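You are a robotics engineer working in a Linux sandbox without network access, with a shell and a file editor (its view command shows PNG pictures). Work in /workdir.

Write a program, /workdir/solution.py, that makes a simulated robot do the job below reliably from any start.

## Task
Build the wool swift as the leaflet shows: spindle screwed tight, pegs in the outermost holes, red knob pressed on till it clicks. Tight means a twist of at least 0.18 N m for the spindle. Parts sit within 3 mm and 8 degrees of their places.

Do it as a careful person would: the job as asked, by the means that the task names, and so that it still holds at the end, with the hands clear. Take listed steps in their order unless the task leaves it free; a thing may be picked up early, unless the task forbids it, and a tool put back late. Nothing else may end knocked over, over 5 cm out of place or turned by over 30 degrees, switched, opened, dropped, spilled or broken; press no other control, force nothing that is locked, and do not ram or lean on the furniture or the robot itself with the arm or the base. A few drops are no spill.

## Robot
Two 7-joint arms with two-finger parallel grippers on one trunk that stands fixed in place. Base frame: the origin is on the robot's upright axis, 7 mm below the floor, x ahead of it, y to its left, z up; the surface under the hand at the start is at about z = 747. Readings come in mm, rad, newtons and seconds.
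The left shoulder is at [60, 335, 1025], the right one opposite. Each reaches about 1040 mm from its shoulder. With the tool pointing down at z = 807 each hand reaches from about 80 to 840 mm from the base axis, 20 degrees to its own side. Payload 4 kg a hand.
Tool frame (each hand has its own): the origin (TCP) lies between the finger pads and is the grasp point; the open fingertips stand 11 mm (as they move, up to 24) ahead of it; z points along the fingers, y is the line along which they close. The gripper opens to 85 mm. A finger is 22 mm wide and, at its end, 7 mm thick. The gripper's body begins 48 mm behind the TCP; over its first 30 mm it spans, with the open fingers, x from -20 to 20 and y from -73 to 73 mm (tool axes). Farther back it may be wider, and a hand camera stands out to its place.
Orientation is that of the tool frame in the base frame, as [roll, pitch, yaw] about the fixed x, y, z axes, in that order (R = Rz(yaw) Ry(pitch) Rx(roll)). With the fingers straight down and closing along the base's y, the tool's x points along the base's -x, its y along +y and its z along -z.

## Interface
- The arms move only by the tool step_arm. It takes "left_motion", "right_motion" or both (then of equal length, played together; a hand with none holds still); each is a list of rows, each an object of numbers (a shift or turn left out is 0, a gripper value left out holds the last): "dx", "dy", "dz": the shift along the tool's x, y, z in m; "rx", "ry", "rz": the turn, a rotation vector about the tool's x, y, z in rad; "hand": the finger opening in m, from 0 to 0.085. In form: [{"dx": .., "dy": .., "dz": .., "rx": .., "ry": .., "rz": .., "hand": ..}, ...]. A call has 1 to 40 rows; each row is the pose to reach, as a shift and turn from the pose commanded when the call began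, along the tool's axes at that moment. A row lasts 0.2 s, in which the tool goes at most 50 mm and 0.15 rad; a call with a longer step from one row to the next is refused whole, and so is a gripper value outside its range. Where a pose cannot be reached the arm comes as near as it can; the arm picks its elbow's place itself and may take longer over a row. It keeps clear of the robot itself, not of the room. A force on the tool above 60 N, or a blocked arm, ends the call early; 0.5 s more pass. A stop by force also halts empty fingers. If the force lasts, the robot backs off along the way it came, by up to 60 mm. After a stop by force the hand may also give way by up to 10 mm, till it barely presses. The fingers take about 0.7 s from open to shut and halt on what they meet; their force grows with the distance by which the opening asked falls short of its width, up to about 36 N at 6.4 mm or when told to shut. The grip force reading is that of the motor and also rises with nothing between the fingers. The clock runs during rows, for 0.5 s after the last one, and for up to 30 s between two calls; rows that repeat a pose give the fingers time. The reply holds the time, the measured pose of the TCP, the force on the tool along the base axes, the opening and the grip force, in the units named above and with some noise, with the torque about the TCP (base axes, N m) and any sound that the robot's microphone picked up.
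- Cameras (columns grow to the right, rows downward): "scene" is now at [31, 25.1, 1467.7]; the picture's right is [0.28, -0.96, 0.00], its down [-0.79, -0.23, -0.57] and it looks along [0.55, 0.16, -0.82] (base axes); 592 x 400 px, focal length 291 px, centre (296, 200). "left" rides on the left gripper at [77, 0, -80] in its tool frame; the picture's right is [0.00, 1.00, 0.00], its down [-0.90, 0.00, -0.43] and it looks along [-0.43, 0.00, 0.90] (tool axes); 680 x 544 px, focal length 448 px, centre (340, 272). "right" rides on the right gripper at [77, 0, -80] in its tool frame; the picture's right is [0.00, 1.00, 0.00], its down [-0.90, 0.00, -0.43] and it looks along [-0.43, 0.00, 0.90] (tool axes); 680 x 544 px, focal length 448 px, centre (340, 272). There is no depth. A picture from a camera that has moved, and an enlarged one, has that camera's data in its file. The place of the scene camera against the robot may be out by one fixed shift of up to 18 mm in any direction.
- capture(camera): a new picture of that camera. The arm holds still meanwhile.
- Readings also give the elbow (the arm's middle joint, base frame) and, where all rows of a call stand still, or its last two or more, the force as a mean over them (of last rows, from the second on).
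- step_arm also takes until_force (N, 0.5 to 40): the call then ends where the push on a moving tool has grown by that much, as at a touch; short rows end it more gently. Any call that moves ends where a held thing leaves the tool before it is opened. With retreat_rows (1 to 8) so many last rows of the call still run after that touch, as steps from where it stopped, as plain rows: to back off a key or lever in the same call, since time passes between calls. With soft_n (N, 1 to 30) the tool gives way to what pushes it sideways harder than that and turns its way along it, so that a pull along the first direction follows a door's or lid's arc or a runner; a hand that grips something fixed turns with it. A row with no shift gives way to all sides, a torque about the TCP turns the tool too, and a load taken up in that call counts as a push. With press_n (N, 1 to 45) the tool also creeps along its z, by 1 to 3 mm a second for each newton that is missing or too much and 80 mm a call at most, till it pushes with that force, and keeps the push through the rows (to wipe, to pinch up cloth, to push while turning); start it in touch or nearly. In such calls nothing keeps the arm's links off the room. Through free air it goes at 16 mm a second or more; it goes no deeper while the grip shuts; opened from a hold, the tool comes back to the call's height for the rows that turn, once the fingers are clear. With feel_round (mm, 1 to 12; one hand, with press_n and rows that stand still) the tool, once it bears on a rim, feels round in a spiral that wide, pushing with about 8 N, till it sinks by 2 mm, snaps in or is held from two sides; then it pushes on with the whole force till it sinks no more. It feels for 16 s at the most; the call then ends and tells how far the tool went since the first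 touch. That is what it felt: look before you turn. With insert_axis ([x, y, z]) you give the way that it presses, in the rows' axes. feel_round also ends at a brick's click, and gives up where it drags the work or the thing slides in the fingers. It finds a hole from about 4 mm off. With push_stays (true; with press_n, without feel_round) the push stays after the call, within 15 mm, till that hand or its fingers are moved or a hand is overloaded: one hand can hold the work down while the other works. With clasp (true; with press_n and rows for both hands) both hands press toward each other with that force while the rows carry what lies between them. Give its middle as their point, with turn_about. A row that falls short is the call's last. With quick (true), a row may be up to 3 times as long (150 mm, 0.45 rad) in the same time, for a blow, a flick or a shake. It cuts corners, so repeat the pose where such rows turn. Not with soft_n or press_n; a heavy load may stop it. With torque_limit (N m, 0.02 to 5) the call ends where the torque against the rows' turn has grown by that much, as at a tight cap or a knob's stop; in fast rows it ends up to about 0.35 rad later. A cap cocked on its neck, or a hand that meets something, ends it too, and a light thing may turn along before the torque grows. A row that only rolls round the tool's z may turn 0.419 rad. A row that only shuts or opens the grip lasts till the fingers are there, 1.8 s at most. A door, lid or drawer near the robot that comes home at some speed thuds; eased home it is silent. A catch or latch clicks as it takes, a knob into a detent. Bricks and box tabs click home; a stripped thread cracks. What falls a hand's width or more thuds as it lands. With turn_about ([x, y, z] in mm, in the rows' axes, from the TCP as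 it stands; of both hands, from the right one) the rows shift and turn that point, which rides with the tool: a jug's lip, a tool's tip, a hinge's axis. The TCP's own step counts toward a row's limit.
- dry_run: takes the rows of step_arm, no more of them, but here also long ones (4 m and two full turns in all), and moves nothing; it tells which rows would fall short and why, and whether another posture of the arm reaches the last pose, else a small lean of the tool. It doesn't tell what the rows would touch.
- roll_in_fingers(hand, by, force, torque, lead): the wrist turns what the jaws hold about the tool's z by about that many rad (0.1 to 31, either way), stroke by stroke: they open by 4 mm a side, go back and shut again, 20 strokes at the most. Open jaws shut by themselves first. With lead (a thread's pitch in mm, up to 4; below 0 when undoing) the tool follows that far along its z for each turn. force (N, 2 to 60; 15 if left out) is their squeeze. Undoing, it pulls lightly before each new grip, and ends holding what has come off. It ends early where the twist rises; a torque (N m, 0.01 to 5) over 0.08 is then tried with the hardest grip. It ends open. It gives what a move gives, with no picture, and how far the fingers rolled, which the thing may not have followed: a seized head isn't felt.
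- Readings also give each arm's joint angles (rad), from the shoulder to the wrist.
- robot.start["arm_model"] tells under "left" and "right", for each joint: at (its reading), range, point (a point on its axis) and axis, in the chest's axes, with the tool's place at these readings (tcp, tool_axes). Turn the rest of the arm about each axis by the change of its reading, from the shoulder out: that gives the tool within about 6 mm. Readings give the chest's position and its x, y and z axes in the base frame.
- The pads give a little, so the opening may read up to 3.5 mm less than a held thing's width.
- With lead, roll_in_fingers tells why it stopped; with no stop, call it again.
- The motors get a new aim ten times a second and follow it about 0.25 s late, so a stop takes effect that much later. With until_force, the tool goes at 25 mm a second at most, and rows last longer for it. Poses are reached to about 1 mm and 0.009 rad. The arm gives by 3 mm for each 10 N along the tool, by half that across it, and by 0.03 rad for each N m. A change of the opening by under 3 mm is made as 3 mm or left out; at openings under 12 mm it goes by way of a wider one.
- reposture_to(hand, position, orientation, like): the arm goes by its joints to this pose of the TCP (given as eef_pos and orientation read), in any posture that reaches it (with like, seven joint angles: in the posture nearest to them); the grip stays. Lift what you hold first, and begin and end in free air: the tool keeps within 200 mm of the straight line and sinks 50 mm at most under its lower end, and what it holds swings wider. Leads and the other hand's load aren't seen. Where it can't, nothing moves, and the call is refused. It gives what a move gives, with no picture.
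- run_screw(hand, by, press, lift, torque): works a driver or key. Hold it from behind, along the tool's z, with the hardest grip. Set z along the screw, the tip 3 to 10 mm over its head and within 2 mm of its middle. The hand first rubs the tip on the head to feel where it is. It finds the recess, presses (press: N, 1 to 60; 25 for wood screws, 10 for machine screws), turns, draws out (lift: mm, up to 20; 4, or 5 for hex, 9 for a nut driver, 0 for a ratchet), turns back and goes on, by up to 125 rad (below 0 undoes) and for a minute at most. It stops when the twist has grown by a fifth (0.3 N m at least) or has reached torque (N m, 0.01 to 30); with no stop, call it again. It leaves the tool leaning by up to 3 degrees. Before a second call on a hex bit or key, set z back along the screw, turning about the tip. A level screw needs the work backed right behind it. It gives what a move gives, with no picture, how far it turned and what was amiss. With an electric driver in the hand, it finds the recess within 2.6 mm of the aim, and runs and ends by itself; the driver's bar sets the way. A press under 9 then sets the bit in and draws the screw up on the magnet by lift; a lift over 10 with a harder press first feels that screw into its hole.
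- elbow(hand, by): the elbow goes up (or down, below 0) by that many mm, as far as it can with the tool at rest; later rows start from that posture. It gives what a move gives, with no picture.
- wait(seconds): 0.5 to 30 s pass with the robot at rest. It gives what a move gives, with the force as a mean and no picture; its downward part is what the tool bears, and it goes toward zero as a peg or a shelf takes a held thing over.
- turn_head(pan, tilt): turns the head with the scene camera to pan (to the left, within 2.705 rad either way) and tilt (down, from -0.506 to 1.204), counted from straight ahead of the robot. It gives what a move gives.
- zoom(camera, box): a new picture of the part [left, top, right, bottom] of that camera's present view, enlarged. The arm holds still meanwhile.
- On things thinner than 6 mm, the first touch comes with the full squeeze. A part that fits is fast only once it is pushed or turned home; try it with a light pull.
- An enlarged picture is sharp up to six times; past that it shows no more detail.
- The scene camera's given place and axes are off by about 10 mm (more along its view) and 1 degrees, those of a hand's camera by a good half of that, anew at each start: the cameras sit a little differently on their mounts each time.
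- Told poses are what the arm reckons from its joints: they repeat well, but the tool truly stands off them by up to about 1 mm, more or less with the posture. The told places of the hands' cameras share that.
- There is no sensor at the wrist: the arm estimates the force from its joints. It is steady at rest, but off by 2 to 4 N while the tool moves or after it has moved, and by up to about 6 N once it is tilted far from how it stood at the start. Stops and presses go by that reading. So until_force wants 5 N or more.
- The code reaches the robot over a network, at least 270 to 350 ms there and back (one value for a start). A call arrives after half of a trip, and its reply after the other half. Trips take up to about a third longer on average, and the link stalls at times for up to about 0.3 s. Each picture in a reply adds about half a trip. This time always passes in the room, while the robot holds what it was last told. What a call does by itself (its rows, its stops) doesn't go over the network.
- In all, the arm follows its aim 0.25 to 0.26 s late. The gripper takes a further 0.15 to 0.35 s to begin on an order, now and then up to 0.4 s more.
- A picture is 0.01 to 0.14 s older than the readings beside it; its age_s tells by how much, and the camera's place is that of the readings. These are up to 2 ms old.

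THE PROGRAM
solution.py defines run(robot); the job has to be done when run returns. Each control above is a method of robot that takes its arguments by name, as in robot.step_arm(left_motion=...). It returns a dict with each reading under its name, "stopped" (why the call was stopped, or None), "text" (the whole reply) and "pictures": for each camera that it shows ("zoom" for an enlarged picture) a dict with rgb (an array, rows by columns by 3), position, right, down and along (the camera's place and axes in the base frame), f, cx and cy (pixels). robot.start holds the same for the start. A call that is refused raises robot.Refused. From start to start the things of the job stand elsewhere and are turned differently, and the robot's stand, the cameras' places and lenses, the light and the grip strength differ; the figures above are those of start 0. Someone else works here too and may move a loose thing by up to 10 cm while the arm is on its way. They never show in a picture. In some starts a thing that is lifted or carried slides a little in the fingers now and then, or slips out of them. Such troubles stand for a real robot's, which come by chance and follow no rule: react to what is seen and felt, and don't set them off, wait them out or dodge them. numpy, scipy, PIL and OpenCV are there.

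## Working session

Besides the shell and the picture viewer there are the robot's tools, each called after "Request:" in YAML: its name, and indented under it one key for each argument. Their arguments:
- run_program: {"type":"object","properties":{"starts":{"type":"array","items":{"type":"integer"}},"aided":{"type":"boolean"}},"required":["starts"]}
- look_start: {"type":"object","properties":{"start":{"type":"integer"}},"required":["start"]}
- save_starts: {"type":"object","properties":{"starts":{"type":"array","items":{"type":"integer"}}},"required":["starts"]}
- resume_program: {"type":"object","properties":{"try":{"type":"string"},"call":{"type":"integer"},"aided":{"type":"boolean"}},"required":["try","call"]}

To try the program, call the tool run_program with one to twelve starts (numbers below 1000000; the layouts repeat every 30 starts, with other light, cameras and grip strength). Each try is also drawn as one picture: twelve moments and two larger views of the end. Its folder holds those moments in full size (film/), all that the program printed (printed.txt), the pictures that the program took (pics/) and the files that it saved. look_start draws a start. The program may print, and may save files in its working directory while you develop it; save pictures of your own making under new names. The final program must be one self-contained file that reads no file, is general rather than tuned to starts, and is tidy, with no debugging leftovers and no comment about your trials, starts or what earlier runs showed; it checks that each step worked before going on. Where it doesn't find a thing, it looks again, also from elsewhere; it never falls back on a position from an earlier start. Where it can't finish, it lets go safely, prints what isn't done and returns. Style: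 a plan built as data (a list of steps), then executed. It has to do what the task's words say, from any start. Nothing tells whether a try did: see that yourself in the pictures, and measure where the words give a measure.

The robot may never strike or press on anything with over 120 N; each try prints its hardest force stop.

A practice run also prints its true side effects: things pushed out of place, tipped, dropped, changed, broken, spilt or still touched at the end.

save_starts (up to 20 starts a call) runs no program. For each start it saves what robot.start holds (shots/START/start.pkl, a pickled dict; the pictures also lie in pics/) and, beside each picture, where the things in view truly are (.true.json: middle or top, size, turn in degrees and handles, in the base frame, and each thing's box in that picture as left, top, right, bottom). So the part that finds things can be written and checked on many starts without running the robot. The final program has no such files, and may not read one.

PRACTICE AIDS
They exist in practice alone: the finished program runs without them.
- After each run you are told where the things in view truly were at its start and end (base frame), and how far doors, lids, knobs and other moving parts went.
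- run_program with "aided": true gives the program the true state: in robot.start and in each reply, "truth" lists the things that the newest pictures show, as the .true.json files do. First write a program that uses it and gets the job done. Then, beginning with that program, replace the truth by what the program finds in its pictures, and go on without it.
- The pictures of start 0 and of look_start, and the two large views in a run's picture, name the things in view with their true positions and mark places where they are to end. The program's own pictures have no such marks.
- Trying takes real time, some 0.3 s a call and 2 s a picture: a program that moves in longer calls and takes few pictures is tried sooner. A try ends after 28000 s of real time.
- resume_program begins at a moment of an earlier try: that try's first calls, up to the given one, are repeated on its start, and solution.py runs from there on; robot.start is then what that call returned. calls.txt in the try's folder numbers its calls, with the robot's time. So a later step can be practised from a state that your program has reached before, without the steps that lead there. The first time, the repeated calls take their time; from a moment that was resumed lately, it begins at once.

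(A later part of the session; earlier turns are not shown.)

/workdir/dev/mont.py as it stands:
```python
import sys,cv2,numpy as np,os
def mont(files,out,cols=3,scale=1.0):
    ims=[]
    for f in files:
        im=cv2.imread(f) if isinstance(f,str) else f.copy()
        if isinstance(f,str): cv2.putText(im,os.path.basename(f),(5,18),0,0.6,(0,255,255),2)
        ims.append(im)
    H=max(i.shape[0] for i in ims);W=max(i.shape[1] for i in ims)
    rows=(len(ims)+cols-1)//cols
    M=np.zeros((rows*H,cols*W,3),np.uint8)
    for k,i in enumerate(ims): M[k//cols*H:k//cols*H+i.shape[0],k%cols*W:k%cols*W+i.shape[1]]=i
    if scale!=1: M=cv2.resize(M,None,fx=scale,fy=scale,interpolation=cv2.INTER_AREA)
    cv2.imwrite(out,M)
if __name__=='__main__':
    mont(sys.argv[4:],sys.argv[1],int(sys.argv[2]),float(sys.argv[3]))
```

```bash
cd /workdir && cat src/b_parts.py src/e_bench.py
```

```text
# ---------------------------------------------------------------- the kit

# Redness, yellowness and brightness beside the table's, then how far each of them strays.
DARK_WOOD = np.array([[0.45, 0.28, -0.65], [0.16, 0.35, 1.2]])
LIGHT_WOOD = np.array([[0.27, 0.27, -0.28], [0.08, 0.15, 0.8]])
BLOCK_WOOD = np.array([[0.41, 0.38, -0.55], [0.14, 0.25, 1.2]])
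PEG_WOOD = np.array([[0.38, 0.12, -1.25], [0.22, 0.20, 0.4]])
WHITE = np.array([[0.04, 0.00, 0.15], [0.06, 0.10, 0.3]])
RED = np.array([[1.10, -0.06, -0.80], [0.33, 0.25, 1.0]])
BLACK = np.array([[0.02, -0.05, -1.40], [0.20, 0.30, 0.4]])
BARE_TABLE = np.array([[-0.01, 0.00, -0.10], [0.04, 0.09, 0.8]])
HOLE_STRAY = np.array([0.15, 0.25, 0.3])
TINT_AXES = np.array([[1, -1, 0], [0, 1, -1], [1 / 3, 1 / 3, 1 / 3]]).T

OUTER_HOLE = 210.0
ANY_HEADING = range(0, 360, 15)
QUARTERS = np.arange(0, 360, 90)


@dataclass(eq=False)
class Shape:
    """A part's form, with its origin under its middle and z up as it is fitted."""
    pieces: list                # convex pieces, each as its corners
    tint: np.ndarray
    rims: list = ()             # the rims of its holes
    faint: list = ()            # more pieces, too faint to look for
    is_round: bool = False
    notch_up: bool = None
    rests: tuple = (0,)         # the rolls about its x in which it may lie on the table, the usual one first
    pinch: tuple = None         # the height and width where a round one is gripped, and how far the fingertips pass

    def __post_init__(self):
        pieces = [*self.pieces, *self.faint]
        self.corners = np.vstack(pieces)
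        self.boxes = np.array([(piece.min(0), piece.max(0)) for piece in pieces])
        self.size = np.ptp(self.corners, axis=0)
        self.middle = UP * self.size[2] / 2
        if self.is_round:
            self.skin = np.vstack([np.vstack(spaced(*np.split(piece[::2], 2))) for piece in pieces])
        else:
            self.skin = np.array([p for box in self.boxes for p in itertools.product(*map(spaced, *box))])

    def width(self, grip):
        """How wide it is between the fingers of a tool that stands so in its frame."""
        return self.pinch[1] if self.is_round else abs(grip.y) @ self.size

    def resting(self, roll):
        """The pose in which it lies, rolled so far about its x, with its middle over the origin."""
        pose = Pose(turn([np.radians(roll), 0, 0])) @ Pose(p=-self.middle)
        return pose.raised(-(pose @ self.corners)[:, 2].min())


def spaced(a, b):
    return np.linspace(a, b, int(np.max(abs(b - a)) / 10) + 2)


def ring(z, radius, x=0.0):
    return radius * towards(np.arange(32) * 360 / 32) + (x, 0, z)


def turned(*profile):
    """The pieces of a lathe-turned form, given by (height, radius) pairs."""
    return [np.vstack([ring(*a), ring(*b)]) for a, b in itertools.pairwise(profile) if b[0] > a[0]]


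def slab(x0, x1, width, z0, z1):
    return box_corners(np.array([[(x0, -width / 2, z0), (x1, width / 2, z1)]], float))


def bar(length, height, tint, notch_up, bore, peg_holes=()):
    cuts = np.linspace(15.5, length / 2, 4)
    pieces = [slab(side * a, side * b, 30, 0, height) for a, b in itertools.pairwise(cuts) for side in (1, -1)]
    low, high = (0, height / 2) if notch_up else (height / 2, height)
    rims = [ring(z, bore / 2) for z in (high, low)]
    rims += [ring(z, 4.9, side * x) for z in (height, 0) for x in peg_holes for side in (1, -1)]
    return Shape(pieces + [slab(-15.5, 15.5, 30, low, high)], tint, rims, notch_up=notch_up, rests=(0, 90, 180))


BASE = bar(270, 18, DARK_WOOD, True, 12.0)
FOOT = bar(270, 18, DARK_WOOD, False, 6.8)
LOWER_ARM = bar(460, 16, LIGHT_WOOD, True, 8.5, (130, 170, OUTER_HOLE))
UPPER_ARM = bar(460, 16, LIGHT_WOOD, False, 8.5, (130, 170, OUTER_HOLE))
SPINDLE = Shape(turned((0, 2.8), (13, 2.8), (13, 14.8), (23, 14.8), (26, 13), (31, 18.7), (53, 18.7)), DARK_WOOD,
                faint=turned((53, 4), (89, 4)), is_round=True, rests=(90,), pinch=(43, 38, 10))
WASHER = Shape(turned((0, 21.2), (9, 21.2)), WHITE, [ring(9, 4.25)], is_round=True, pinch=(4.5, 42, 3.5))
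KNOB = Shape(turned((0, 11.2), (17, 11.2), (22, 7.3)), RED, [ring(0, 4.2)],
             is_round=True, rests=(0, 90, 180), pinch=(11, 22, 7))
PEG = Shape(turned((0, 3), (2, 4.5), (14, 4.5), (14, 9), (26, 9), (34, 7), (88, 7), (96, 9), (106, 9), (112, 5.5)),
            PEG_WOOD, is_round=True, rests=(90,), pinch=(60, 14, 16))
BLOCK = Shape([slab(-60, 60, 200, 0, 20)], BLOCK_WOOD)

PEGS = [f"peg {k + 1}" for k in range(4)]
KIT = {"lower arm": LOWER_ARM, "upper arm": UPPER_ARM, "base": BASE, "foot": FOOT, "block": BLOCK,
       "washer": WASHER, "knob": KNOB, **dict.fromkeys(PEGS, PEG), "spindle": SPINDLE}
PLACES_ON_BLOCK = {"washer": (31, 5, 20), "knob": (31, 72, 20),
                   **{name: (-34, y, 6) for name, y in zip(PEGS, (-75, -25, 25, 75))}}


@dataclass(eq=False)
class Part:
    """A part and where it is: on its carrier (a hand or another part), or else in the room."""
    name: str
    shape: Shape
    place: Pose = None
    carrier: object = None

    pose = property(lambda self: self.carrier.pose @ self.place if self.carrier else self.place)
    middle = property(lambda self: self.pose @ self.shape.middle)
    skin = property(lambda self: self.pose @ self.shape.skin)
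    held_width = property(lambda self: self.shape.width(self.place.inv))

    def put(self, pose, carrier=None):
        self.place, self.carrier = carrier.pose.inv @ pose if carrier else pose, carrier


# ---------------------------------------------------------------- looking and moving among the parts

USUAL_POSTURE = [-0.4, 0.35, 0.0, 1.55, 0.0, 1.25, 2.0]
WALL_ROOM = 105.0       # how far the wrist may pass the table's left edge, beside which there is a wall


def first(option):
    return option[0]


def cheapest(options, what):
    """The option of least cost among (cost, ...) tuples, without the cost."""
    cost, *option = min(options, key=first, default=(np.inf,))
    if cost == np.inf:
        raise NoWay(f"there is no way to {what}")
    return option


class Bench:
    """What is known of the table and the parts, and how the hands get about without touching them."""

    def __init__(self, robot):
        self.sounds = []
        self.hands = self.left, self.right = [Hand(robot, side, self.sounds) for side in ("left", "right")]
        self.left.partner, self.right.partner = self.right, self.left
        self.parts = {name: Part(name, shape) for name, shape in KIT.items()}
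        self.table = None
        self.head_error = Pose()
        self.last_views = deque(maxlen=2)
        self.setbacks = 0           # how often the present step has failed

    def whim(self):
        """A random cost, so that a step that keeps failing is not tried the same way each time."""
        return random.random() * np.clip(self.setbacks - 1, 0, 2)

    def idle_hands(self, *parts):
        """The hands that hold nothing, or only one of these parts."""
        return [hand for hand in self.hands if not hand.is_shut or hand.load in parts]

    def others(self, *parts):
        return [other for other in self.parts.values() if other.place and other not in parts]

    def obstacles(self, *parts, above=-np.inf):
        """Points on everything that stands on the table, but for these parts."""
        points = np.vstack([self.table.clutter, *(other.skin for other in self.others(*parts))])
        return points[points[:, 2] > above]

    def covers(self, part=None, margin=1.0):
        """What may hide the part's outline: things before it, and things of much the same colour behind it."""
        def depth(other):
            return np.inf if part and unlikeness(other.shape.tint[0], part.shape.tint) < 1.5 else 1

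        return [*(Cover(other.pose, grown(other.shape.boxes, margin), depth(other)) for other in self.others(part)),
                *(Cover(hand.pose, grown(hand_boxes(hand.gap), 2)) for hand in self.hands if hand.holds_work)]

    def is_aloft(self, pose, gap):
        """Whether a hand at this pose keeps off the wall and, but for its fingertips, off the table."""
        corners, wrist = box_corners(hand_boxes(gap)), pose.advanced(-WRIST_LINK).p
        return ((pose @ corners[corners[:, 2] < 0])[:, 2].min() > self.table.height + 5
                and wrist[1] < max(np.interp(wrist[0], *self.table.left_edge) + WALL_ROOM, self.left.rest.p[1] + 20))

    def is_free(self, hand, pose, points, at_a_pinch=False):
        """Whether the hand and its load can be at this pose with room to spare."""
        room = hand.clearance(pose, hand.gap, points)
        if hand.load:
            corners = hand.load.shape.corners
            box = np.array([(corners.min(0), corners.max(0))])
            room = box_distance((pose @ hand.load.place).inv @ points, box).min(initial=room)
        return (room > 6 if at_a_pinch else room > 12 and hand.reaches(pose)) and self.is_aloft(pose, hand.gap)

    def travel(self, hand, goal):
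        """Goes to the goal, if need be by way of rest; the other hand makes room first, unless it holds the work."""
        if not hand.partner.holds_work:
            self.park(hand.partner)
        if not hand.is_wound_up:
            with suppress(Stuck):
                return self.fly(hand, goal)
        self.park(hand)
        self.fly(hand, goal)

    def routes(self, hand, goal):
        """Lists of poses to pass between going up and coming down: the lowest first, then those by a detour."""
        start, upper = hand.pose, max(hand.pose.p[2], goal.p[2])
        for height in np.arange(min(start.p[2], goal.p[2]), self.table.height + 420, 20):
            a, b = (pose.raised(max(0, height - pose.p[2])) for pose in (start, goal))
            yield [a, b]
            if hand.load and height >= upper + 70:
                # A load is rather drawn aside, to where it has room to turn, than lifted high.
                way = [pose.raised(-70) for pose in [a, *hand.way(a, b)]]
                marks = way[len(way) // 2], way[0], way[-1]
                for y, x, aim, place in itertools.product((0, 100, -100), (0, -70, -140, 70, -210), marks, marks):
                    yield [way[0], Pose(aim.R, place.p + (x, y, 0)), way[-1]]
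        stops = [pointing_down((x, y * hand.sign, self.table.height + up), heading)
                 for up in (200, 280) for x, y in ((480, 250), (420, 60), (480, 450)) for heading in range(0, 360, 45)]
        for stop, (first_lift, last_lift) in itertools.product(stops, itertools.product((0, 60, 130), repeat=2)):
            if hand.strain(stop) < 1.5:
                yield [start.raised(first_lift), stop, goal.raised(last_lift)]

    def fly(self, hand, goal):
        """Goes up no farther than needed, across, and down to the goal; with a load it goes gently."""
        points, step = self.obstacles(hand.load), 15 if hand.load else 40
        for at_a_pinch, route in ((each, route) for each in (False, True) for route in self.routes(hand, goal)):
            legs = list(itertools.pairwise(route))
            poses = itertools.chain(route, (pose for leg in legs for pose in hand.way(*leg, 15)))
            if all(self.is_free(hand, pose, points, at_a_pinch) for pose in poses):
                path = [pose for leg in [(hand.pose, route[0]), *legs] for pose in hand.way(*leg, step)]
                hand.follow(path + blend(route[-1], goal, min(step, 30)) + [goal])
                hand.raise_elbow()
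                return hand.settle(goal, 2)
        raise NoWay(f"there is no free way for the {hand.side} hand")

    def park(self, hand):
        """Goes aside, out of the head's view, and there takes up the arm's usual posture."""
        if norm(hand.pose.p - hand.rest.p) > 20:
            self.fly(hand, hand.rest) if self.table else hand.move(hand.rest)
        if hand.is_wound_up:
            with suppress(Trouble):
                hand.call("reposture_to", hand=hand.side, position=hand.rest.p.tolist(), like=USUAL_POSTURE,
                          orientation=Rotation.from_matrix(hand.rest.R).as_euler("xyz").tolist())

    def view_of(self, point, distance, leans=(15, 30, 45, 60), hands=None, dislike=lambda eye: 0):
        """A picture of the point from a hand's camera, which stays short of it if it is too far away."""
        points, hands = self.obstacles(), hands or [hand for hand in self.hands if not hand.holds_work]
        options = []
        for hand, heading, lean, short in itertools.product(hands, ANY_HEADING, leans, (0, 50, 110)):
            pose = pointing_down((-short, 0, 0), heading, lean)
            pose = pose.shifted(point - pose.R @ (hand.mount @ (0, -0.17 * distance, distance)))
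            cost = (hand.strain(pose) + abs(lean - leans[0]) / 30 + dislike(pose @ hand.mount) + 5 * bool(hand.load)
                    + (norm(pose.p - hand.pose.p) + abs(wrap(heading - hand.pose.heading))) / 400 + short / 35)
            options.append((cost + self.whim(), hand, pose))
        free = (option for option in sorted(options, key=first) if self.is_free(*option[1:], points))
        hand, pose = cheapest(itertools.islice(free, 1), "look there")
        self.travel(hand, pose)
        if not hand.load:
            hand.grip(85)
        self.last_views.append(hand.look())
        return self.last_views[-1]

    def overviews(self):
        """Enlarged pictures of the whole table from the head."""
        for hand in self.hands:
            self.park(hand)
        self.left.call("turn_head", pan=0.05, tilt=0.9)
        whole = View(self.left.ask("capture", camera="scene")["pictures"]["scene"])
        size = np.round(whole.size / 2)
        views = []
        for x, y in ((590, 0), (590, 380), (590, -380), (370, 270), (370, -270)):
            corner = np.clip(np.round(whole.project((x, y, ROUGH_TABLE_HEIGHT)) - size / 2), 0, whole.size - size)
            box = [int(k) for k in (*corner, *(corner + size))]
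            views.append(View(self.left.ask("zoom", camera="scene", box=box)["pictures"]["zoom"]))
        for view in views:
            view.eye, view.table_tint = self.head_error @ view.eye, views[0].greenest_tint()
        return views

    def sightings(self, part, views):
        """Spots where the head's pictures seem to show a loose part, the likeliest first."""
        matches = [match for view in views
                   for match in search(part, view, self.table, self.table.bounds, self.covers(part, 4))]
        spots = []
        for match in sorted(matches, key=lambda match: -match.support):
            spot = match.pose @ part.shape.middle
            if match.support > 0.4 and all(norm(spot - other) > 40 for other in spots):
                spots.append(spot)
        return spots[:4]

    def check(self, part, view, slack=None, frame=None, needed=STILL_THERE, moves=None, margin=0.15):
        """Whether the view shows the part where it should be, or better by the margin after one of the moves;
        if so, its place is brought up to date."""
        shape, covers = part.shape, self.covers(part)
        guess = part.pose if part.carrier else self.table.settled(shape, part.pose)
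        if slack is None and not shape.is_round:
            slack = (4, 4, 0.5, 0, 0, 4)
        elif slack is None and guess.tilt > 30:
            slack = (3, 3, 0.5, 4, 0, 8)
        elif slack is None and shape is PEG:
            # It may lean in its hole, and its lower half mirrors the block too well to be seen.
            slack, frame = (1, 1, 0.5, 5, 5, 0), Pose(p=(0, 0, 8))
            covers.append(Cover(guess, np.array([[(-60, -60, 49), (60, 60, 50)]])))
        slack = np.array(slack or (3, 3, 0.5, 0, 0, 0))
        match = fit(shape, guess, [view], 0.4 * slack, covers, frame)
        if match.support + margin < 1:
            moves = moves or [Pose(p=shift) for shift in nearby(slack)]
            moved = best_match(fit(shape, guess @ move, [view], slack, covers, frame) for move in moves)
            if moved.support > max(0.65, match.support + margin * (match.support >= needed)):
                match = moved
        if match.support >= needed:
            part.put(match.pose, part.carrier)
        return match.support >= needed

    def examine(self, part, point):
        """Whether close looks from two sides find the part at or near the point."""
        shape, covers = part.shape, self.covers(part, 2.5)
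        distance = 280 if shape.is_round else 350
        view = self.view_of(point, distance)
        if part.place and part.skin[:, 2].min() < self.table.height + 4 and self.check(part, view, needed=0.85):
            return True
        sightings = search(part, view, self.table, (point - 320, point + 320), covers)[:6]
        if sightings and sightings[0].support > 0.4 and norm((sightings[0].pose @ shape.middle - point)[:2]) > 60:
            point = sightings[0].pose @ shape.middle
        elif not (sightings or part.place):
            return False
        views = [view, self.view_of(point, distance, dislike=lambda eye: abs(norm(eye.p - view.eye.p) - 150) / 30)]
        match = triangulate(shape, [sighting.pose for sighting in sightings], views, covers)
        if part.place:
            # It may have dropped straight down, into a hole or onto a pin.
            fallen = [part.pose.raised(-drop) for drop in np.arange(0, part.pose.p[2] - self.table.height, 10)]
            match = best_match([match, *(fit(shape, p, views[1:], (1.5, 1.5, 5, 3, 3, 3), covers) for p in fallen)])
        if match.support >= FOUND:
            # Both its ends look alike, but what it carries would be looked for at the wrong one.
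            is_reversed = part.place and not shape.is_round and match.pose.x @ part.pose.x < 0
            part.put(match.pose.spun(180) if is_reversed else match.pose)
        return match.support >= FOUND

    def find(self, part, views=None):
        """Looks for a part where it was, then from the head, then all over the table from close by."""
        def spots():
            if part.place:
                yield np.r_[part.middle[:2], self.table.height + 20]
            yield from self.sightings(part, views or self.overviews())
            grid = np.array([(x, y, self.table.height) for y in range(-500, 700, 220) for x in (350, 550, 750)])
            yield from grid[self.table.bears(grid)]

        for spot in spots():
            with suppress(NoWay):
                if self.examine(part, spot):
                    return spot
        raise Trouble(f"the {part.name} is nowhere to be seen")

    def survey(self):
        """Finds the table and the parts, and puts the head's camera right by what the hands see."""
        views = self.overviews()
        self.table = Table(views, ROUGH_TABLE_HEIGHT)
        for part in self.parts.values():
            part.put(None)
        for hand in self.hands:
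            for x in (480, 540):
                self.view_of(np.array([x, 100 * hand.sign, self.table.height]), 350, (30, 15), [hand])
        large = [part for part in self.parts.values() if not part.shape.is_round]
        shifts, heights = [], []
        for part in large:
            spot = self.find(part, views)
            shifts.append(part.middle - spot)
            heights += [fit(part.shape, level(part.pose.p, part.pose.heading), [view], (5, 5, 8, 0, 0, 2)).pose.p[2]
                        for view in self.last_views]
        self.table.height = np.median(heights)
        for part in large:
            part.put(level((*part.middle[:2], self.table.height), part.pose.heading))
        self.head_error = camera_error(views, large[:4], np.median(shifts, 0)) @ self.head_error
        for name, place in PLACES_ON_BLOCK.items():
            self.parts[name].place, self.parts[name].carrier = Pose(p=place), self.parts["block"]
        self.check_block(either_way=True)
        views = self.overviews()
        self.find(self.parts["spindle"], views)
        self.table = Table(views, self.table.height, self.covers(margin=22))

    def check_block(self, either_way=False):
        """Looks at what stands on the block, which also tells which way round that lies."""
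        block = self.parts["block"]
        riders = [part for part in self.parts.values() if part.carrier is block]
        view = self.view_of(block.middle, 330)
        self.check(block, view)
        if either_way:
            ways = block.pose, block.pose.spun(180)
            block.put(max(ways, key=lambda pose: sum(
                fit(part.shape, pose @ part.place, [view], (3, 3, 1, 1, 1, 0)).support for part in riders)))
        for part in [part for part in riders if not self.check(part, view)]:
            if not self.check(part, self.view_of(part.middle, 280, dislike=lambda eye: eye.z @ view.eye.z * 5)):
                part.put(part.pose)
                self.find(part)
```

```bash
cd /workdir && cat src/c_vision.py && cat dev/suffix.py && cat dev/lib.py
```

```text
# ---------------------------------------------------------------- seeing

FOUND = 0.7         # the share of an outline that has to lie on a picture's edges
STILL_THERE = 0.45  # the same, for a thing that is seen where it should be
EDGE_BIAS = 0.3     # pixels by which outlines look shrunk


class View:
    """A picture and its camera."""

    def __init__(self, picture):
        axes = np.column_stack([picture[k] for k in ("right", "down", "along")])
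        self.eye = Pose(Rotation.from_matrix(axes).as_matrix(), picture["position"])
        self.f, self.centre = picture["f"], np.array([picture["cx"], picture["cy"]]) - 0.5
        self.image = cv2.GaussianBlur(np.asarray(picture["rgb"], np.float32) ** 1.5, (0, 0), 0.7) + 1
        self.size = np.array(self.image.shape[1::-1])
        self.table_tint, self.covers = 0.0, []

    def project(self, points):
        local = self.eye.inv @ points
        return self.f * local[..., :2] / np.maximum(local[..., 2:], 1e-3) + self.centre

    def faces(self, points):
        return ((points - self.eye.p) @ self.eye.z).min() > 15

    def shows(self, points, covers=()):
        """Which points are in the picture and not hidden."""
        pixels = self.project(points)
        seen = ((pixels > 3) & (pixels < self.size - 4)).all(-1)
        for cover in [*self.covers, *covers]:
            seen[seen] = ~cover.hides(self.eye.p, points[seen])
        return seen

    def share_shown(self, points, centre, covers):
        """The share of the points that is seen, where those near the centre count most."""
        return np.average(self.shows(points, covers), weights=(norm(points - centre) + 10) ** -2)

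    def light(self, pixels):
        return cv2.remap(self.image, np.clip(pixels, -1, 9999).astype(np.float32), None, cv2.INTER_LINEAR,
                         borderMode=cv2.BORDER_REPLICATE)

    def tints(self, pixels):
        """Redness, yellowness and brightness beside the table's, at a table of pixels."""
        return tints_of(self.light(pixels)) - self.table_tint

    def greenest_tint(self):
        """The tint of the table, which is the least red of the bright things."""
        tints = tints_of(cv2.blur(self.image, (7, 7))[::7, ::7].reshape(-1, 3))
        tints = tints[tints[:, 2] > np.percentile(tints[:, 2], 90) - 0.5]
        return np.median(tints[tints[:, 0] < np.percentile(tints[:, 0], 10) + 0.025], 0)


def tints_of(light):
    return np.log(light ** (2 / 3) + 10) @ TINT_AXES


def unlikeness(tints, model):
    return norm((tints - model[0]) / model[1])


def likeness(tints, model):
    return 1 / (1 + (unlikeness(tints, model) / 2.1) ** 8)


def along_loop(loop, pixels, spacing):
    """Evenly spaced points of a closed loop, with its outward normals in the picture."""
    sides = np.roll(pixels, -1, 0) - pixels
    run = np.r_[0, np.cumsum(norm(sides))]
    at = np.arange(spacing / 2, run[-1], spacing)
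    k = np.searchsorted(run, at) - 1
    share = (at - run[k]) / (run[k + 1] - run[k])
    normals = unit(sides[k, ::-1] * (1, -1))
    normals *= np.sign(np.sum(normals * (pixels[k] - pixels.mean(0))))
    return loop[k] + share[:, None] * (np.roll(loop, -1, 0)[k] - loop[k]), normals


def outline(shape, pose, view, covers):
    """Points on the visible silhouette and hole rims, normals away from the material, and which are rims."""
    mask = np.zeros(view.size[::-1], np.uint8)
    found = [(np.zeros((0, 3)), np.zeros((0, 2)))]
    for corners in filter(view.faces, (pose @ piece for piece in shape.pieces)):
        pixels = view.project(corners)
        hull = cv2.convexHull(pixels.astype(np.float32), returnPoints=False)[:, 0]
        cv2.fillConvexPoly(mask, np.round(pixels[hull] * 16).astype(np.int32), 1, shift=4)
        found.append(along_loop(corners[hull], pixels[hull], np.clip(norm(np.ptp(pixels, axis=0)) / 25, 2, 9)))
    edges = sum(len(points) for points, _ in found)
    found += [along_loop(rim, view.project(rim), 2.0) for rim in filter(view.faces, (pose @ r for r in shape.rims))]
    points, normals = map(np.vstack, zip(*found))
    is_rim = np.arange(len(points)) >= edges
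    normals[is_rim] *= -1
    x, y = np.clip(np.round(view.project(points) + 2 * normals), 0, view.size - 1).astype(int).T
    keep = mask[y, x] == 0
    keep[is_rim] = view.shows(points[is_rim], [Cover(pose, shape.boxes)])
    keep[keep] = view.shows(points[keep], [*covers, Cover(pose, shape.boxes[len(shape.pieces):], np.inf)])
    return points[keep], normals[keep], is_rim[keep]


def find_edges(view, points, normals, is_rim, tint, reach):
    """How far along each normal the material really ends (pixels), and how clearly (0 to 1)."""
    pixels, normals = view.project(points)[:, None], normals[:, None]
    stray = np.where(is_rim[:, None], HOLE_STRAY, tint[1])[:, None]
    steps = np.arange(-reach - 3, reach + 4)
    tints = view.tints(pixels + steps[:, None] * normals)
    inner, outer = tints[:, :-6], tints[:, 6:]
    drop = (inner - outer) / HOLE_STRAY
    leaving = np.where(is_rim[:, None], norm(drop) + drop[..., 2], unlikeness(outer, tint) - unlikeness(inner, tint))
    change = norm((tints[:, 4:-2] - tints[:, 2:-4]) / stray)
    clarity = likeness(inner, tint) * np.clip(leaving / 0.7, 0, 1) * change ** 2 / (change ** 2 + 0.25)
    best = np.argmax(clarity * (1 - 0.25 * (steps[3:-3] / reach) ** 2), 1)

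    near = (best - reach)[:, None] + np.linspace(-3, 3, 25)
    colours = view.light(pixels + near[..., None] * normals)
    colours = colours / colours.mean(1, keepdims=True) @ TINT_AXES / stray
    colours -= colours[:, -1:]
    material = np.sum(colours * colours[:, :1], -1) / (norm(colours[:, :1]) ** 2 + 1e-6)
    halfway = near[:, 0] + 0.25 * (np.clip(3 * material - 1, 0, 1).sum(1) - 0.5)
    return halfway + EDGE_BIAS, clarity[np.arange(len(best)), best]


def compare(shape, pose, view, covers, frame, reach):
    """How far the picture's edges lie off the outline, how clear they are, and how the outline would move
    (pixels) if the shape were nudged in the frame's axes or looked a little fatter."""
    points, normals, is_rim = outline(shape, pose, view, covers)
    if len(points) < 10:
        return None
    local = view.eye.inv @ points
    depth = local[:, 2:]
    pull = view.f / depth * np.c_[normals, -np.sum(normals * local[:, :2] / depth, 1)] @ view.eye.R.T @ frame.R
    fatter = np.hypot(1 if shape.is_round else 0.2, 0.2 * view.f / depth)
    slopes = np.c_[pull, np.cross(frame.inv @ points, pull), fatter]
    return *find_edges(view, points, normals, is_rim, shape.tint, reach), slopes


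@dataclass
class Match:
    """Where a thing was seen, and which share of its outline agrees with that."""
    pose: Pose = None
    support: float = 0.0


def fit(shape, guess, views, slack, covers=(), frame=None, reach=12):
    """Moves a shape from the guess till its outline lies on the edges in the pictures.

    slack tells how far it may be off along and about the axes of the frame, which is given in the shape's own.
    """
    frame = frame or guess.inv @ level(guess @ shape.middle, guess.heading)
    spread = np.r_[slack[:3], np.radians(slack[3:]), 1]
    state = np.zeros(7)
    for reach in [max(3, round(reach * 0.7 ** k)) for k in (0, 0, 1, 2, 3, 4, 6, 8)] + [2]:
        pose = guess @ frame.nudged((state * spread)[:6]) @ frame.inv
        found = [compare(shape, pose, view, covers, pose @ frame, reach) for view in views]
        if None in found or min(clarity.mean() for _, clarity, _ in found) < 0.1:
            return Match(guess)
        offsets, clarity, slopes = map(np.concatenate, zip(*found))
        offsets -= state[6] * slopes[:, 6]
        step, scaled = np.zeros(7), slopes * spread
        # Neighbouring points err alike, so many tell little more than a dozen.
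        weights = clarity / max(reach, 3) / (1 + clarity.sum() / len(views) / 12)
        for scale in np.maximum(1.0, reach / np.array([1, 1.5, 2, 3])):
            weighed = scaled.T * weights / (1 + ((offsets - scaled @ step) / scale) ** 2) ** 2
            step = np.linalg.solve(weighed @ scaled + np.eye(7), weighed @ offsets - state)
        state += step
    agrees = (abs(offsets) < np.maximum(1.6, 0.5 * norm(slopes[:, :3]))) & (clarity > 0.25)
    shares = [part.mean() for part in np.split(agrees, np.cumsum([len(each[0]) for each in found[:-1]], dtype=int))]
    # A bar's long edges agree wherever it is slid along them, so the looser of x and y needs support of its own.
    ways = unit(slopes[:, :2])[:, spread[:2] >= max(1, *spread[:2])] ** 2
    return Match(pose, min([*shares, *(0.15 + agrees @ ways / (ways.sum(0) + 3))]))


def best_match(matches, enough=0.85):
    """The best of the matches; it looks no further once one is good enough."""
    best = Match()
    for match in matches:
        best = max(match, best, key=lambda m: m.support)
        if best.support >= enough:
            break
    return best


def nearby(slack):
    """Shifts to start a fit from, the smallest first."""
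    shifts = itertools.product(*[(0, -1.5 * s, 1.5 * s) if s >= 3 else (0,) for s in slack[:3]])
    return sorted(np.array(list(shifts)), key=norm)


def tool_in_picture(view, tool):
    """Where the picture shows the tool, by the black rubber faces of its open fingers."""
    rim = [(11, -26, 0), *((6.7, 7.2, 0) + 4.3 * towards(np.linspace(0, 90, 6)))]
    pad = np.array([(side * x, y, z) for x, z, _ in rim for side in (1, -1) for y in (42.75, 44.35)])
    pads, roots = Shape([pad, pad * (1, -1, 1)], BLACK), np.array([[(-15, -50, -30), (15, 50, -22)]])

    def fit_pads(match):
        for reach in (30, 10):
            match = fit(pads, match.pose, [view], (5, 5, 5, 1, 1, 1), [Cover(match.pose, roots)], Pose(), reach)
        return match

    return best_match(fit_pads(Match(tool @ Pose(p=shift))) for shift in nearby((4, 4, 4)))


def camera_error(views, bars, shift):
    """What puts a camera right, so that its views show the bars where they are; the shift does so roughly."""
    whole = Shape([bar.pose @ piece for bar in bars for piece in bar.shape.pieces], DARK_WOOD)
    views = sorted(views, key=lambda view: -view.shows(whole.corners).sum())[:2]
    pose = Pose(p=-shift)
    for reach in (20, 10):
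        pose = fit(whole, pose, views, (20, 20, 20, 2, 2, 2), frame=views[0].eye, reach=reach).pose
    return pose.inv


def shows_notch(view, shape, pose):
    """Whether the upper face of a bar is broken by the dark lines of a notch."""
    x, y = np.meshgrid(np.arange(-40, 40, 0.5), (-9, -7, 7, 9))
    light = view.tints(view.project(pose @ np.dstack([x, y, 0 * x + shape.size[2] * (pose.tilt < 90)])))[..., 2]
    dips = ndimage.uniform_filter1d(ndimage.grey_closing(light, (1, 90)) - light, 4)
    return np.sort(dips[:, 30:130].max(1))[1] > 0.11


def recognise(shape, guess, views, slack, covers):
    """A fit in which the notch counts too, since a bar's outline is much the same either way up."""
    match = fit(shape, guess, views, slack, covers)
    if shape.notch_up is not None and abs(match.pose.z[2]) > 0.7:
        is_up = shape.notch_up == (match.pose.tilt < 90)
        if all(shows_notch(view, shape, match.pose) != is_up for view in views):
            match.support *= 0.4
    return match


def top_view(view, low, high, height, cell):
    """The tints on a level plane, on a grid from low to high (x, y), where they are seen, and the grid."""
    x, y = np.mgrid[low[0]:high[0]:cell, low[1]:high[1]:cell]
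    grid = np.dstack([x, y, np.full(x.shape, height)])
    return view.tints(view.project(grid)), view.shows(grid), grid


class Table:
    """The table top as some views show it, and the other things that stand on it, as points to keep off."""
    LOW, HIGH, CELL = np.array([100, -950]), np.array([1300, 1000]), 5.0

    def __init__(self, views, height, covers=()):
        self.height = height
        bare = other = False
        for view in views:
            tints, seen, grid = top_view(view, self.LOW, self.HIGH, height, self.CELL)
            bare = bare | seen & (unlikeness(cv2.blur(tints, (3, 3)), BARE_TABLE) < 1)
            other = other | view.shows(grid, covers)
        # Patches that only a bar lies between belong together.
        patches = ndimage.binary_opening(bare, iterations=2)
        labels = patches * ndimage.label(ndimage.binary_dilation(patches, iterations=6))[0]
        if not labels.any():
            raise Trouble("the table is not in sight")
        cells = np.argwhere(labels.T == 1 + np.argmax(np.bincount(labels.ravel())[1:])).astype(np.int32)
        top = cv2.fillConvexPoly(np.zeros(bare.shape, np.uint8), cv2.convexHull(cells), 1)
        self.inset = ndimage.distance_transform_edt(top) * self.CELL
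        self.bounds = grid[top > 0].min(0), grid[top > 0].max(0)
        whole = np.flatnonzero(top.sum(1) > 0.95 * top.sum(1).max())
        self.left_edge = grid[whole, -1 - top[whole, ::-1].argmax(1), :2].T
        other = ndimage.binary_opening(other & ~bare & (self.inset > 20), np.ones((9, 9)))
        # Such a thing may rise as steeply as the leaflet does from its front edge, right up to its sides.
        rise = ndimage.maximum_filter(20 + 2.2 * self.CELL * np.cumsum(other, 0), (3, 25))
        rise, heights = rise * ndimage.maximum_filter(other, (3, 7)), np.arange(10, 300, 20)
        solid = rise[::3, ::3, None] > heights
        self.clutter = (grid[::3, ::3, None] + heights[:, None] * UP)[solid & ~ndimage.binary_erosion(solid)]

    def settled(self, shape, pose):
        """The pose, made to lie right on the table if it nearly does."""
        flat = level(pose.p, pose.heading) if pose.tilt < 8 else pose
        gap = (flat @ shape.corners)[:, 2].min() - self.height
        return flat.raised(-gap) if gap < 3 else pose

    def bears(self, points, margin=0.0):
        """Which points lie over the table, so far from its edges."""
        cells = np.clip((points[..., :2] - self.LOW) / self.CELL + 0.5, 0, np.array(self.inset.shape) - 1).astype(int)
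        return self.inset[cells[..., 0], cells[..., 1]] > margin


def likely_places(shape, rest, view, table, bounds, covers):
    """Level frames, on the table or on what covers it, in which something of this footprint and colour may rest."""
    cell, middle = 2.0 if shape.is_round else 3.0, rest @ shape.middle
    tints, seen, grid = top_view(view, *bounds, table.height + middle[2], cell)
    like = np.where(seen, likeness(tints, shape.tint), 0.3).astype(np.float32)
    half = int(norm(shape.size) / 2 / cell) + 8
    best, headings = np.zeros(like.shape), np.zeros(like.shape)
    for heading in range(0, 180, 12 if shape.is_round else 2):
        stamp = np.zeros((2 * half + 1,) * 2, np.uint8)
        for piece in shape.pieces:
            flat = (level((0, 0, 0), heading) @ rest @ piece)[:, 1::-1] / cell + half
            cv2.fillConvexPoly(stamp, cv2.convexHull(np.round(flat * 16).astype(np.int32)), 1, shift=4)
        away = cv2.distanceTransform(1 - stamp, cv2.DIST_L2, 3) * cell
        around = (away > 4) & (away < 14)
        for half_turns in (0, 1) if shape.is_round else (0,):
            score = cv2.filter2D(like, -1, np.rot90(stamp / stamp.sum() - around / around.sum(), 2 * half_turns))
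            headings[score > best] = heading + 180 * half_turns
            best = np.maximum(best, score)
    peaks = (best == ndimage.maximum_filter(best, 15)) & (best > 0.2)
    peaks[peaks] = table.bears(grid[peaks])
    places = []
    for k in np.argsort(-best[peaks]):
        ray = view.eye.p - grid[peaks][k]
        lifted = grid[peaks][k] + np.outer(range(0, 100, 10), ray / ray[2])
        places += [level(point - middle, headings[peaks][k]) for point in lifted[view.shows(lifted, covers)][:1]]
    return places[:5]


def search(part, view, table, bounds, covers):
    """Matches of a loose part that lies somewhere on the table in this picture, the best first."""
    shape, matches = part.shape, []
    for roll in shape.rests if part.place else shape.rests[:1]:
        rest = shape.resting(roll)
        slack = (8, 8, 12, 6, 6 * (roll != 90), 15) if shape.is_round else (8, 8, 15, 0, 3, 4)
        slides = [Pose(p=(x, 0, 0)) for x in ((0,) if shape.is_round else (0, 20, -20, 40, -40))]
        for place in likely_places(shape, rest, view, table, bounds, covers):
            for guess in [place.spun(end) @ rest for end in ((0, 180) if roll == 90 else (0,))]:
                matches.append(best_match(recognise(shape, guess @ slide, [view], slack, covers) for slide in slides))
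    return sorted(matches, key=lambda match: -match.support)


def triangulate(shape, sightings, views, covers):
    """The best match in two views of a part that was sighted in the first, and may lie or lean on something."""
    def matches(rise, roll, pitch):
        for pose in sightings:
            middle = pose @ shape.middle
            ray, lean = views[0].eye.p - middle, np.radians([roll, pitch]) @ towards(pose.heading + QUARTERS[:2])
            guess = Pose(turn(lean), middle + rise / ray[2] * ray) @ pose.shifted(-middle)
            yield recognise(shape, guess, views, (8, 8, 8, 8 if shape.is_round or roll else 3, 8, 10), covers)

    leans = [(25, 0), (-25, 0)] if shape.is_round else [(0, 8), (0, -8), (30, 0), (-30, 0)]
    return best_match(best_match(matches(rise, *lean), enough=1)
                      for lean in [(0, 0), *leans] for rise in (0, 10, -10, 20, 30, 45))


# ================= DEV ONLY =================
import pickle as _pk, time as _tm, traceback as _tb, os as _os
np.set_printoptions(precision=1, suppress=True, linewidth=200)
_S = dict(n=0, t=0, k=0)
_LOG = None
def _log(*a):
    global _LOG
    _LOG = _LOG or open('trace.txt', 'w')
    print('%d %.0f' % (_S['n'], _S['t']), *a, file=_LOG, flush=True)
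def _ps(p): return '%s h%.1f t%.1f' % (p.p, p.heading, min(p.tilt, 180 - p.tilt))
class _Robot:
    def __init__(s, r): s.r = r; s.start = r.start; s.Refused = r.Refused
    def __getattr__(s, name):
        def f(**kw):
            _S['n'] += 1
            rep = getattr(s.r, name)(**kw)
            _S['t'] = rep.get('time', _S['t'])
            if 'truth' in rep and name in ('capture', 'zoom'): _S['truth'] = rep['truth']
            side = 'left' if 'left_motion' in kw or kw.get('hand') == 'left' else 'right'
            if name in ('capture', 'zoom'): _S['pic'] = _S.get('pic', -1) + 1; return rep
            print(_S['n'], name, side[0], *np.round(np.degrees(rep[side + '_joint angles'])).astype(int), '|', *np.round(rep[side + '_eef_pos']).astype(int), '|', *np.round(rep[side + '_elbow']).astype(int), file=open('joints.txt', 'a'))
            ex = [l[:260] for l in rep['text'].split('\n') if not l.startswith(('time', 'left_', 'right_', 'chest', 'head', 'left joints', 'right joints'))]
            ex = [l.replace('the force on the tool changed by as much as was asked', 'touch') for l in ex]
            o = {k: v for k, v in kw.items() if 'motion' not in k and k != 'insert_axis'}
            m = kw.get(side + '_motion', [{}])
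            if o or ex or m[0].get('hand') == 0: _log('   ', name[:4], side[0], rep[side + '_eef_pos'], 'F', rep[side + '_ft_force'], 'g', rep[side + '_finger_gap'], o or '', ex or '')
            return rep
        return f
_fit0 = fit
def fit(shape, guess, view, slack, covers=(), frame=None, reach=12):
    m = _fit0(shape, guess, view, slack, covers, frame, reach)
    _S.setdefault('all', []).append(m)
    _S.setdefault('first', (guess, slack, covers, frame))
    if m.support >= _S.get('best', (Match(),))[0].support: _S['best'] = m, covers
    return m
def _wrap(cls, name, before=None, after=None):
    f = getattr(cls, name)
    def g(self, *a, **k):
        b = before(self, *a, **k) if before else None
        r = f(self, *a, **k)
        if after: after(self, b, r, *a, **k)
        return r
    setattr(cls, name, g)
def _draw(view, shape, m, covers, name):
    im = cv2.resize(np.clip((view.image ** (2 / 3))[..., ::-1], 0, 255).astype(np.uint8), None, fx=1.5, fy=1.5)
    p, n, r = outline(shape, m.pose, view, covers)
    if len(p):
        o, c = find_edges(view, p, n, r, shape.tint, 2)
        for q, ok in zip(view.project(p), (abs(o) < 1.6) & (c > .25)):
            cv2.circle(im, tuple(np.round(((q + .5) * 1.5 - .5) * 8).astype(int)), 10, (0, 255, 0) if ok else (255, 0, 255), -1, cv2.LINE_AA, 3)
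    cv2.imwrite('fit_%03d_%s.jpg' % (_S['n'], name.replace(' ', '')), im, [cv2.IMWRITE_JPEG_QUALITY, 80])
def _b_check(self, part, *a, **k): _S['all'] = []; _S.pop('best', None); _S.pop('first', None); return part.pose, part.place
def _a_check(self, b, r, part, view, *a, **k):
    m, cov = _S['best']; m = min(_S['all'], key=lambda x: norm(x.pose.p - part.pose.p)) if r else m; held = part.carrier in self.hands
    fr = part.carrier.pose if held else Pose()
    tr = ''
    T = [t for t in _S.get('truth', []) if norm(np.array(t['centre']) - m.pose @ part.shape.middle) < 30 and part.name.rstrip(' 1234').split()[-1] in t['name']]
    if T: tr = 'ERR %s' % min((m.pose @ part.shape.middle - t['centre'] for t in T), key=norm)
    _log('  see', part.name, 'HELD' if held else '', 'ok' if r else 'FAIL', '%.2f' % m.support, _ps(m.pose), 'd', (m.pose.p - b[0].p) @ fr.R, np.degrees(turn_vector(m.pose.R @ b[0].R.T)) @ fr.R, tr)
    g, sl, cv, f0 = _S['first']; pp = lambda p: p and (p.R, p.p); cc = lambda cs: [(pp(c.pose), c.boxes, c.depth) for c in cs]
    _pk.dump(dict(n=_S['n'], step=_S.get('title'), pic=_S['pic'], name=part.name, crossed=part.shape is not KIT[part.name], held=held, eye=pp(view.eye), tint=view.table_tint, vcov=cc(view.covers), guess=pp(g), slack=sl,
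                  covers=cc(cv), frame=pp(f0), truth=T, pose=pp(m.pose), support=m.support, carrier=getattr(part.carrier, 'name', None), tool=pp(view.covers[0].pose)), open('checks.pkl', 'ab'))
    if m.support < 0.8: _draw(view, part.shape, m, cov, part.name)
_wrap(Bench, 'check', _b_check, _a_check)
_wrap(Bench, 'examine', None, lambda s, b, r, part, point, *a, **k: _log(' examine', part.name, point, r, _ps(part.pose) if r else '', _true(part)))
_wrap(Handler, 'pick', lambda s, part, *a: _log(' pick', part.name), lambda s, b, r, part, *a: _log(' picked', r.side, _ps(r.pose), 'twist %.0f/%.0f' % (r.twist, r.posture(r.pose)[2])))
def _true(part):
    T = [t for t in _S.get('truth', []) if part.name.rstrip(' 1234').split()[-1] in t['name']]
    t = min(T, key=lambda t: norm(part.middle - t['centre']), default=None) if part.place else None
    return 'ERR %s yaw %.0f tilt %.0f' % (part.middle - t['centre'], t['yaw'], t['tilt']) if t else ''
_wrap(Builder, 'insert', lambda s, hand, *a: _log(' insert', hand.load.name), lambda s, b, r, hand, *a: _log(' inserted', _ps(hand.pose), np.array(s.misfit(hand.load)[:2])))
_wrap(Builder, 'measure', None, lambda s, b, r, part, *a: _log(' MEASURE', part.name, np.array(s.misfit(part)[:2])))
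_wrap(Builder, 'choose_site', None, lambda s, b, r: _log(' site', _ps(r[0]), [p.name for p in r[1]], 'table %.1f' % s.table.height, [len(h.mounts) for h in s.hands], s.head_error.p))
_wrap(Hand, 'lower', None, lambda s, b, r, *a, **k: _log('   short %.1f' % r))
def _a_sag(s, b, r, seat, view):
    _log('  SAG %.1f' % r, ['%.2f' % m.support for m in _S['all']], 'hand %.1f' % s.misfit(s.right.load or s.left.load)[1], 'r %.0f' % norm((s.left.pose.p - s.base.pose.p)[:2]),
         [(t['name'][-3:], np.round(np.array(t['centre']) - seat.middle).tolist() if 'peg' in t['name'] else '', t['tilt']) for t in _S.get('truth', []) if 'arm' in t['name'] or 'peg' in t['name'] and norm(t['centre'] - seat.middle) < 40])
    _draw(view, seat.carrier.shape, *_S['best'], 'sag')
_wrap(Builder, 'sag', lambda s, *a: (_S.update(all=[]), _S.pop('best', None)), _a_sag)
MISS = {}
def _a_load(s, b, r, hand, view):
    if hand.load.name in MISS:
        e = MISS.pop(hand.load.name) * towards(random.uniform(0, 360)); _log('FAULT miss', e); hand.load.put(hand.load.pose.shifted(e), hand)
_wrap(Handler, 'check_load', None, _a_load)
_carry0 = carry_out
def _state(b):
    return dict(parts={k: (p.place and (p.place.R, p.place.p), getattr(p.carrier, 'name', None) or getattr(p.carrier, 'side', None)) for k, p in b.parts.items()},
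                table=b.table and b.table.__dict__, head=(b.head_error.R, b.head_error.p), hands=[(h.mounts, h.table_tints, h.is_shut) for h in b.hands],
                poses=[(h.pose.R, h.pose.p, h.twist, h.gap) for h in b.hands])
def carry_out(builder, title, step, *arguments):
    _log('STEP', title, 'cpu %.0f' % _tm.process_time())
    _S['k'] += 1; _S['title'] = title
    if _S['k'] in (2,): _pk.dump(_state(builder), open('state%d.pkl' % _S['k'], 'wb'))
    def st(*a):
        try: return step(*a)
        except Trouble as e: _log('TROUBLE', e); _pk.dump(_state(builder), open('trouble%d.pkl' % _S['n'], 'wb')); raise
    if step is Builder.survey: Builder.survey = st
    return _carry0(builder, title, st, *arguments)
FAULTS = []
_play0 = Hand.play
def _play(self, start, poses, **options):
    F = self.load and _S['faults'].get(self.load.name)
    if F and not options:
        F[1] -= len(poses)
        if F[1] < 0:
            del _S['faults'][F[0]]; _play0(self, start, poses[:max(1, len(poses) + F[1])])
            _log('FAULT drop', F[0], _ps(self.load.pose))
            self.call("step_arm", **{f"{self.side}_motion": [{"hand": (self.gap + 14) / 1000}] * 4 + [{"hand": 0, "dz": -0.04 * (self.load.shape is PEG)}]})
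            raise Trouble('injected slip')
    return _play0(self, start, poses, **options)
Hand.play = _play
_run0 = run
def run(robot):
    rng = np.random.default_rng(int(robot.start['left_eef_pos'][0] * 10 + robot.start['pictures']['scene']['rgb'].mean()))
    _S['faults'] = {n: [n, rng.integers(4, 30)] for n in FAULTS}
    try: _run0(_Robot(robot))
    except Exception: _log(_tb.format_exc()); print('CRASH', _tb.format_exc()[-100:])
    _log('END cpu %.0f' % _tm.process_time())
import sys,pickle,glob,os,json,functools
sys.path.insert(0,'/workdir/dev')
SRC=''.join(open(f).read() for f in sorted(glob.glob('/workdir/src/*.py')))
SRC=SRC.replace("    return Match(pose, (0.15","    globals()['LAST'] = dict(swell=swell[0], n=len(points), off=offsets, cl=clarity, pts=points)\n    return Match(pose, (0.15")
exec(compile(SRC,'all','exec'))
from mont import mont
np.set_printoptions(precision=2,suppress=True,linewidth=200)
def records(pattern):
    for d in sorted(glob.glob('/workdir/runs/'+pattern)):
        if not os.path.exists(d+'/checks.pkl'): continue
        pics=sorted((f for f in glob.glob(d+'/pics/*.png') if '/000_' not in f),key=lambda f:int(os.path.basename(f).split('_')[0]))
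        with open(d+'/checks.pkl','rb') as f:
            while True:
                try: r=pickle.load(f)
                except EOFError: break
                r['run']=os.path.basename(d); r['file']=pics[r['pic']] if r['pic']<len(pics) else None
                if r['file']: yield r
@functools.lru_cache(40)
def _pic(f):
    j=json.load(open(f[:-4]+'.json')); j['rgb']=cv2.imread(f)[...,::-1]; return j
P=lambda p: p and Pose(*p)
CC=lambda cs: [Cover(P(p),b,d) for p,b,d in cs]
def mkview(r):
    j=_pic(r['file']); v=View(j); v.rgb=j['rgb']; v.eye=P(r['eye']); v.table_tint=r['tint']; v.covers=CC(r['vcov']); return v
def err(r,pose):
    sh=KIT[r['name']]
    return min((pose@sh.middle-t['centre'] for t in r['truth']),key=norm,default=np.full(3,np.nan))
def draw(v,shape,pose,covers=(),im=None,k=2):
    if im is None: im=cv2.resize(v.rgb[...,::-1],None,fx=k,fy=k,interpolation=cv2.INTER_CUBIC)
    p,n,r=outline(shape,pose,v,covers)
    if len(p):
        o,c=find_edges(v,p,n,r,shape.tint,2)
        for q,ok in zip(v.project(p),(abs(o)<1.6)&(c>.25)):
            cv2.circle(im,tuple(np.round(((q+.5)*k-.5)*8).astype(int)),8,(0,255,0) if ok else (255,0,255),-1,cv2.LINE_AA,3)
    return im
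def crop(im,v,p,w=400,h=None,k=2):
    c=(v.project(np.array(p))+.5)*k
    return cv2.getRectSubPix(im,(w,h or w),tuple(map(float,np.round(c)+.5)))
def label(im,t): cv2.putText(im,t,(3,14),0,.5,(0,255,255),1,cv2.LINE_AA); return im
def tile(ims,cols,out='/workdir/tmp/m.png'):
    ims=ims+[0*ims[0]]*(-len(ims)%cols)
    cv2.imwrite(out,np.vstack([np.hstack(ims[i:i+cols]) for i in range(0,len(ims),cols)]))
def loadstate(run,name='state2'):
    st=pickle.load(open(f'/workdir/runs/{run}/{name}.pkl','rb')); T=Table.__new__(Table); T.__dict__=st['table']; st['T']=T; return st
def picview(run,name,st=None,tint=None):
    j=_pic(f'/workdir/runs/{run}/pics/{name}.png'); v=View(j); v.rgb=j['rgb']; v.table_tint=v.greenest_tint() if tint is None else tint
    if st and name[-4:] in('left','ight'):
        m,t,_=st['hands'][name[-1:]=='t' and name[-2]=='h']; v.table_tint=np.median(t,0)
        if m: v.eye=v.eye.nudged(np.median(m,0))
    return v
def picof(run,call):
    """the name of the picture taken in that call"""
    import re
    n=[int(l.split()[0]) for l in open(f'/workdir/runs/{run}/calls.txt') if re.search(r' s (capture|zoom)',l)]
    pics=sorted((f for f in glob.glob(f'/workdir/runs/{run}/pics/*.png') if '/000_' not in f),key=lambda f:int(os.path.basename(f).split('_')[0]))
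    return [os.path.basename(p)[:-4] for c,p in zip(n,pics) if c<=call][-2:]
```

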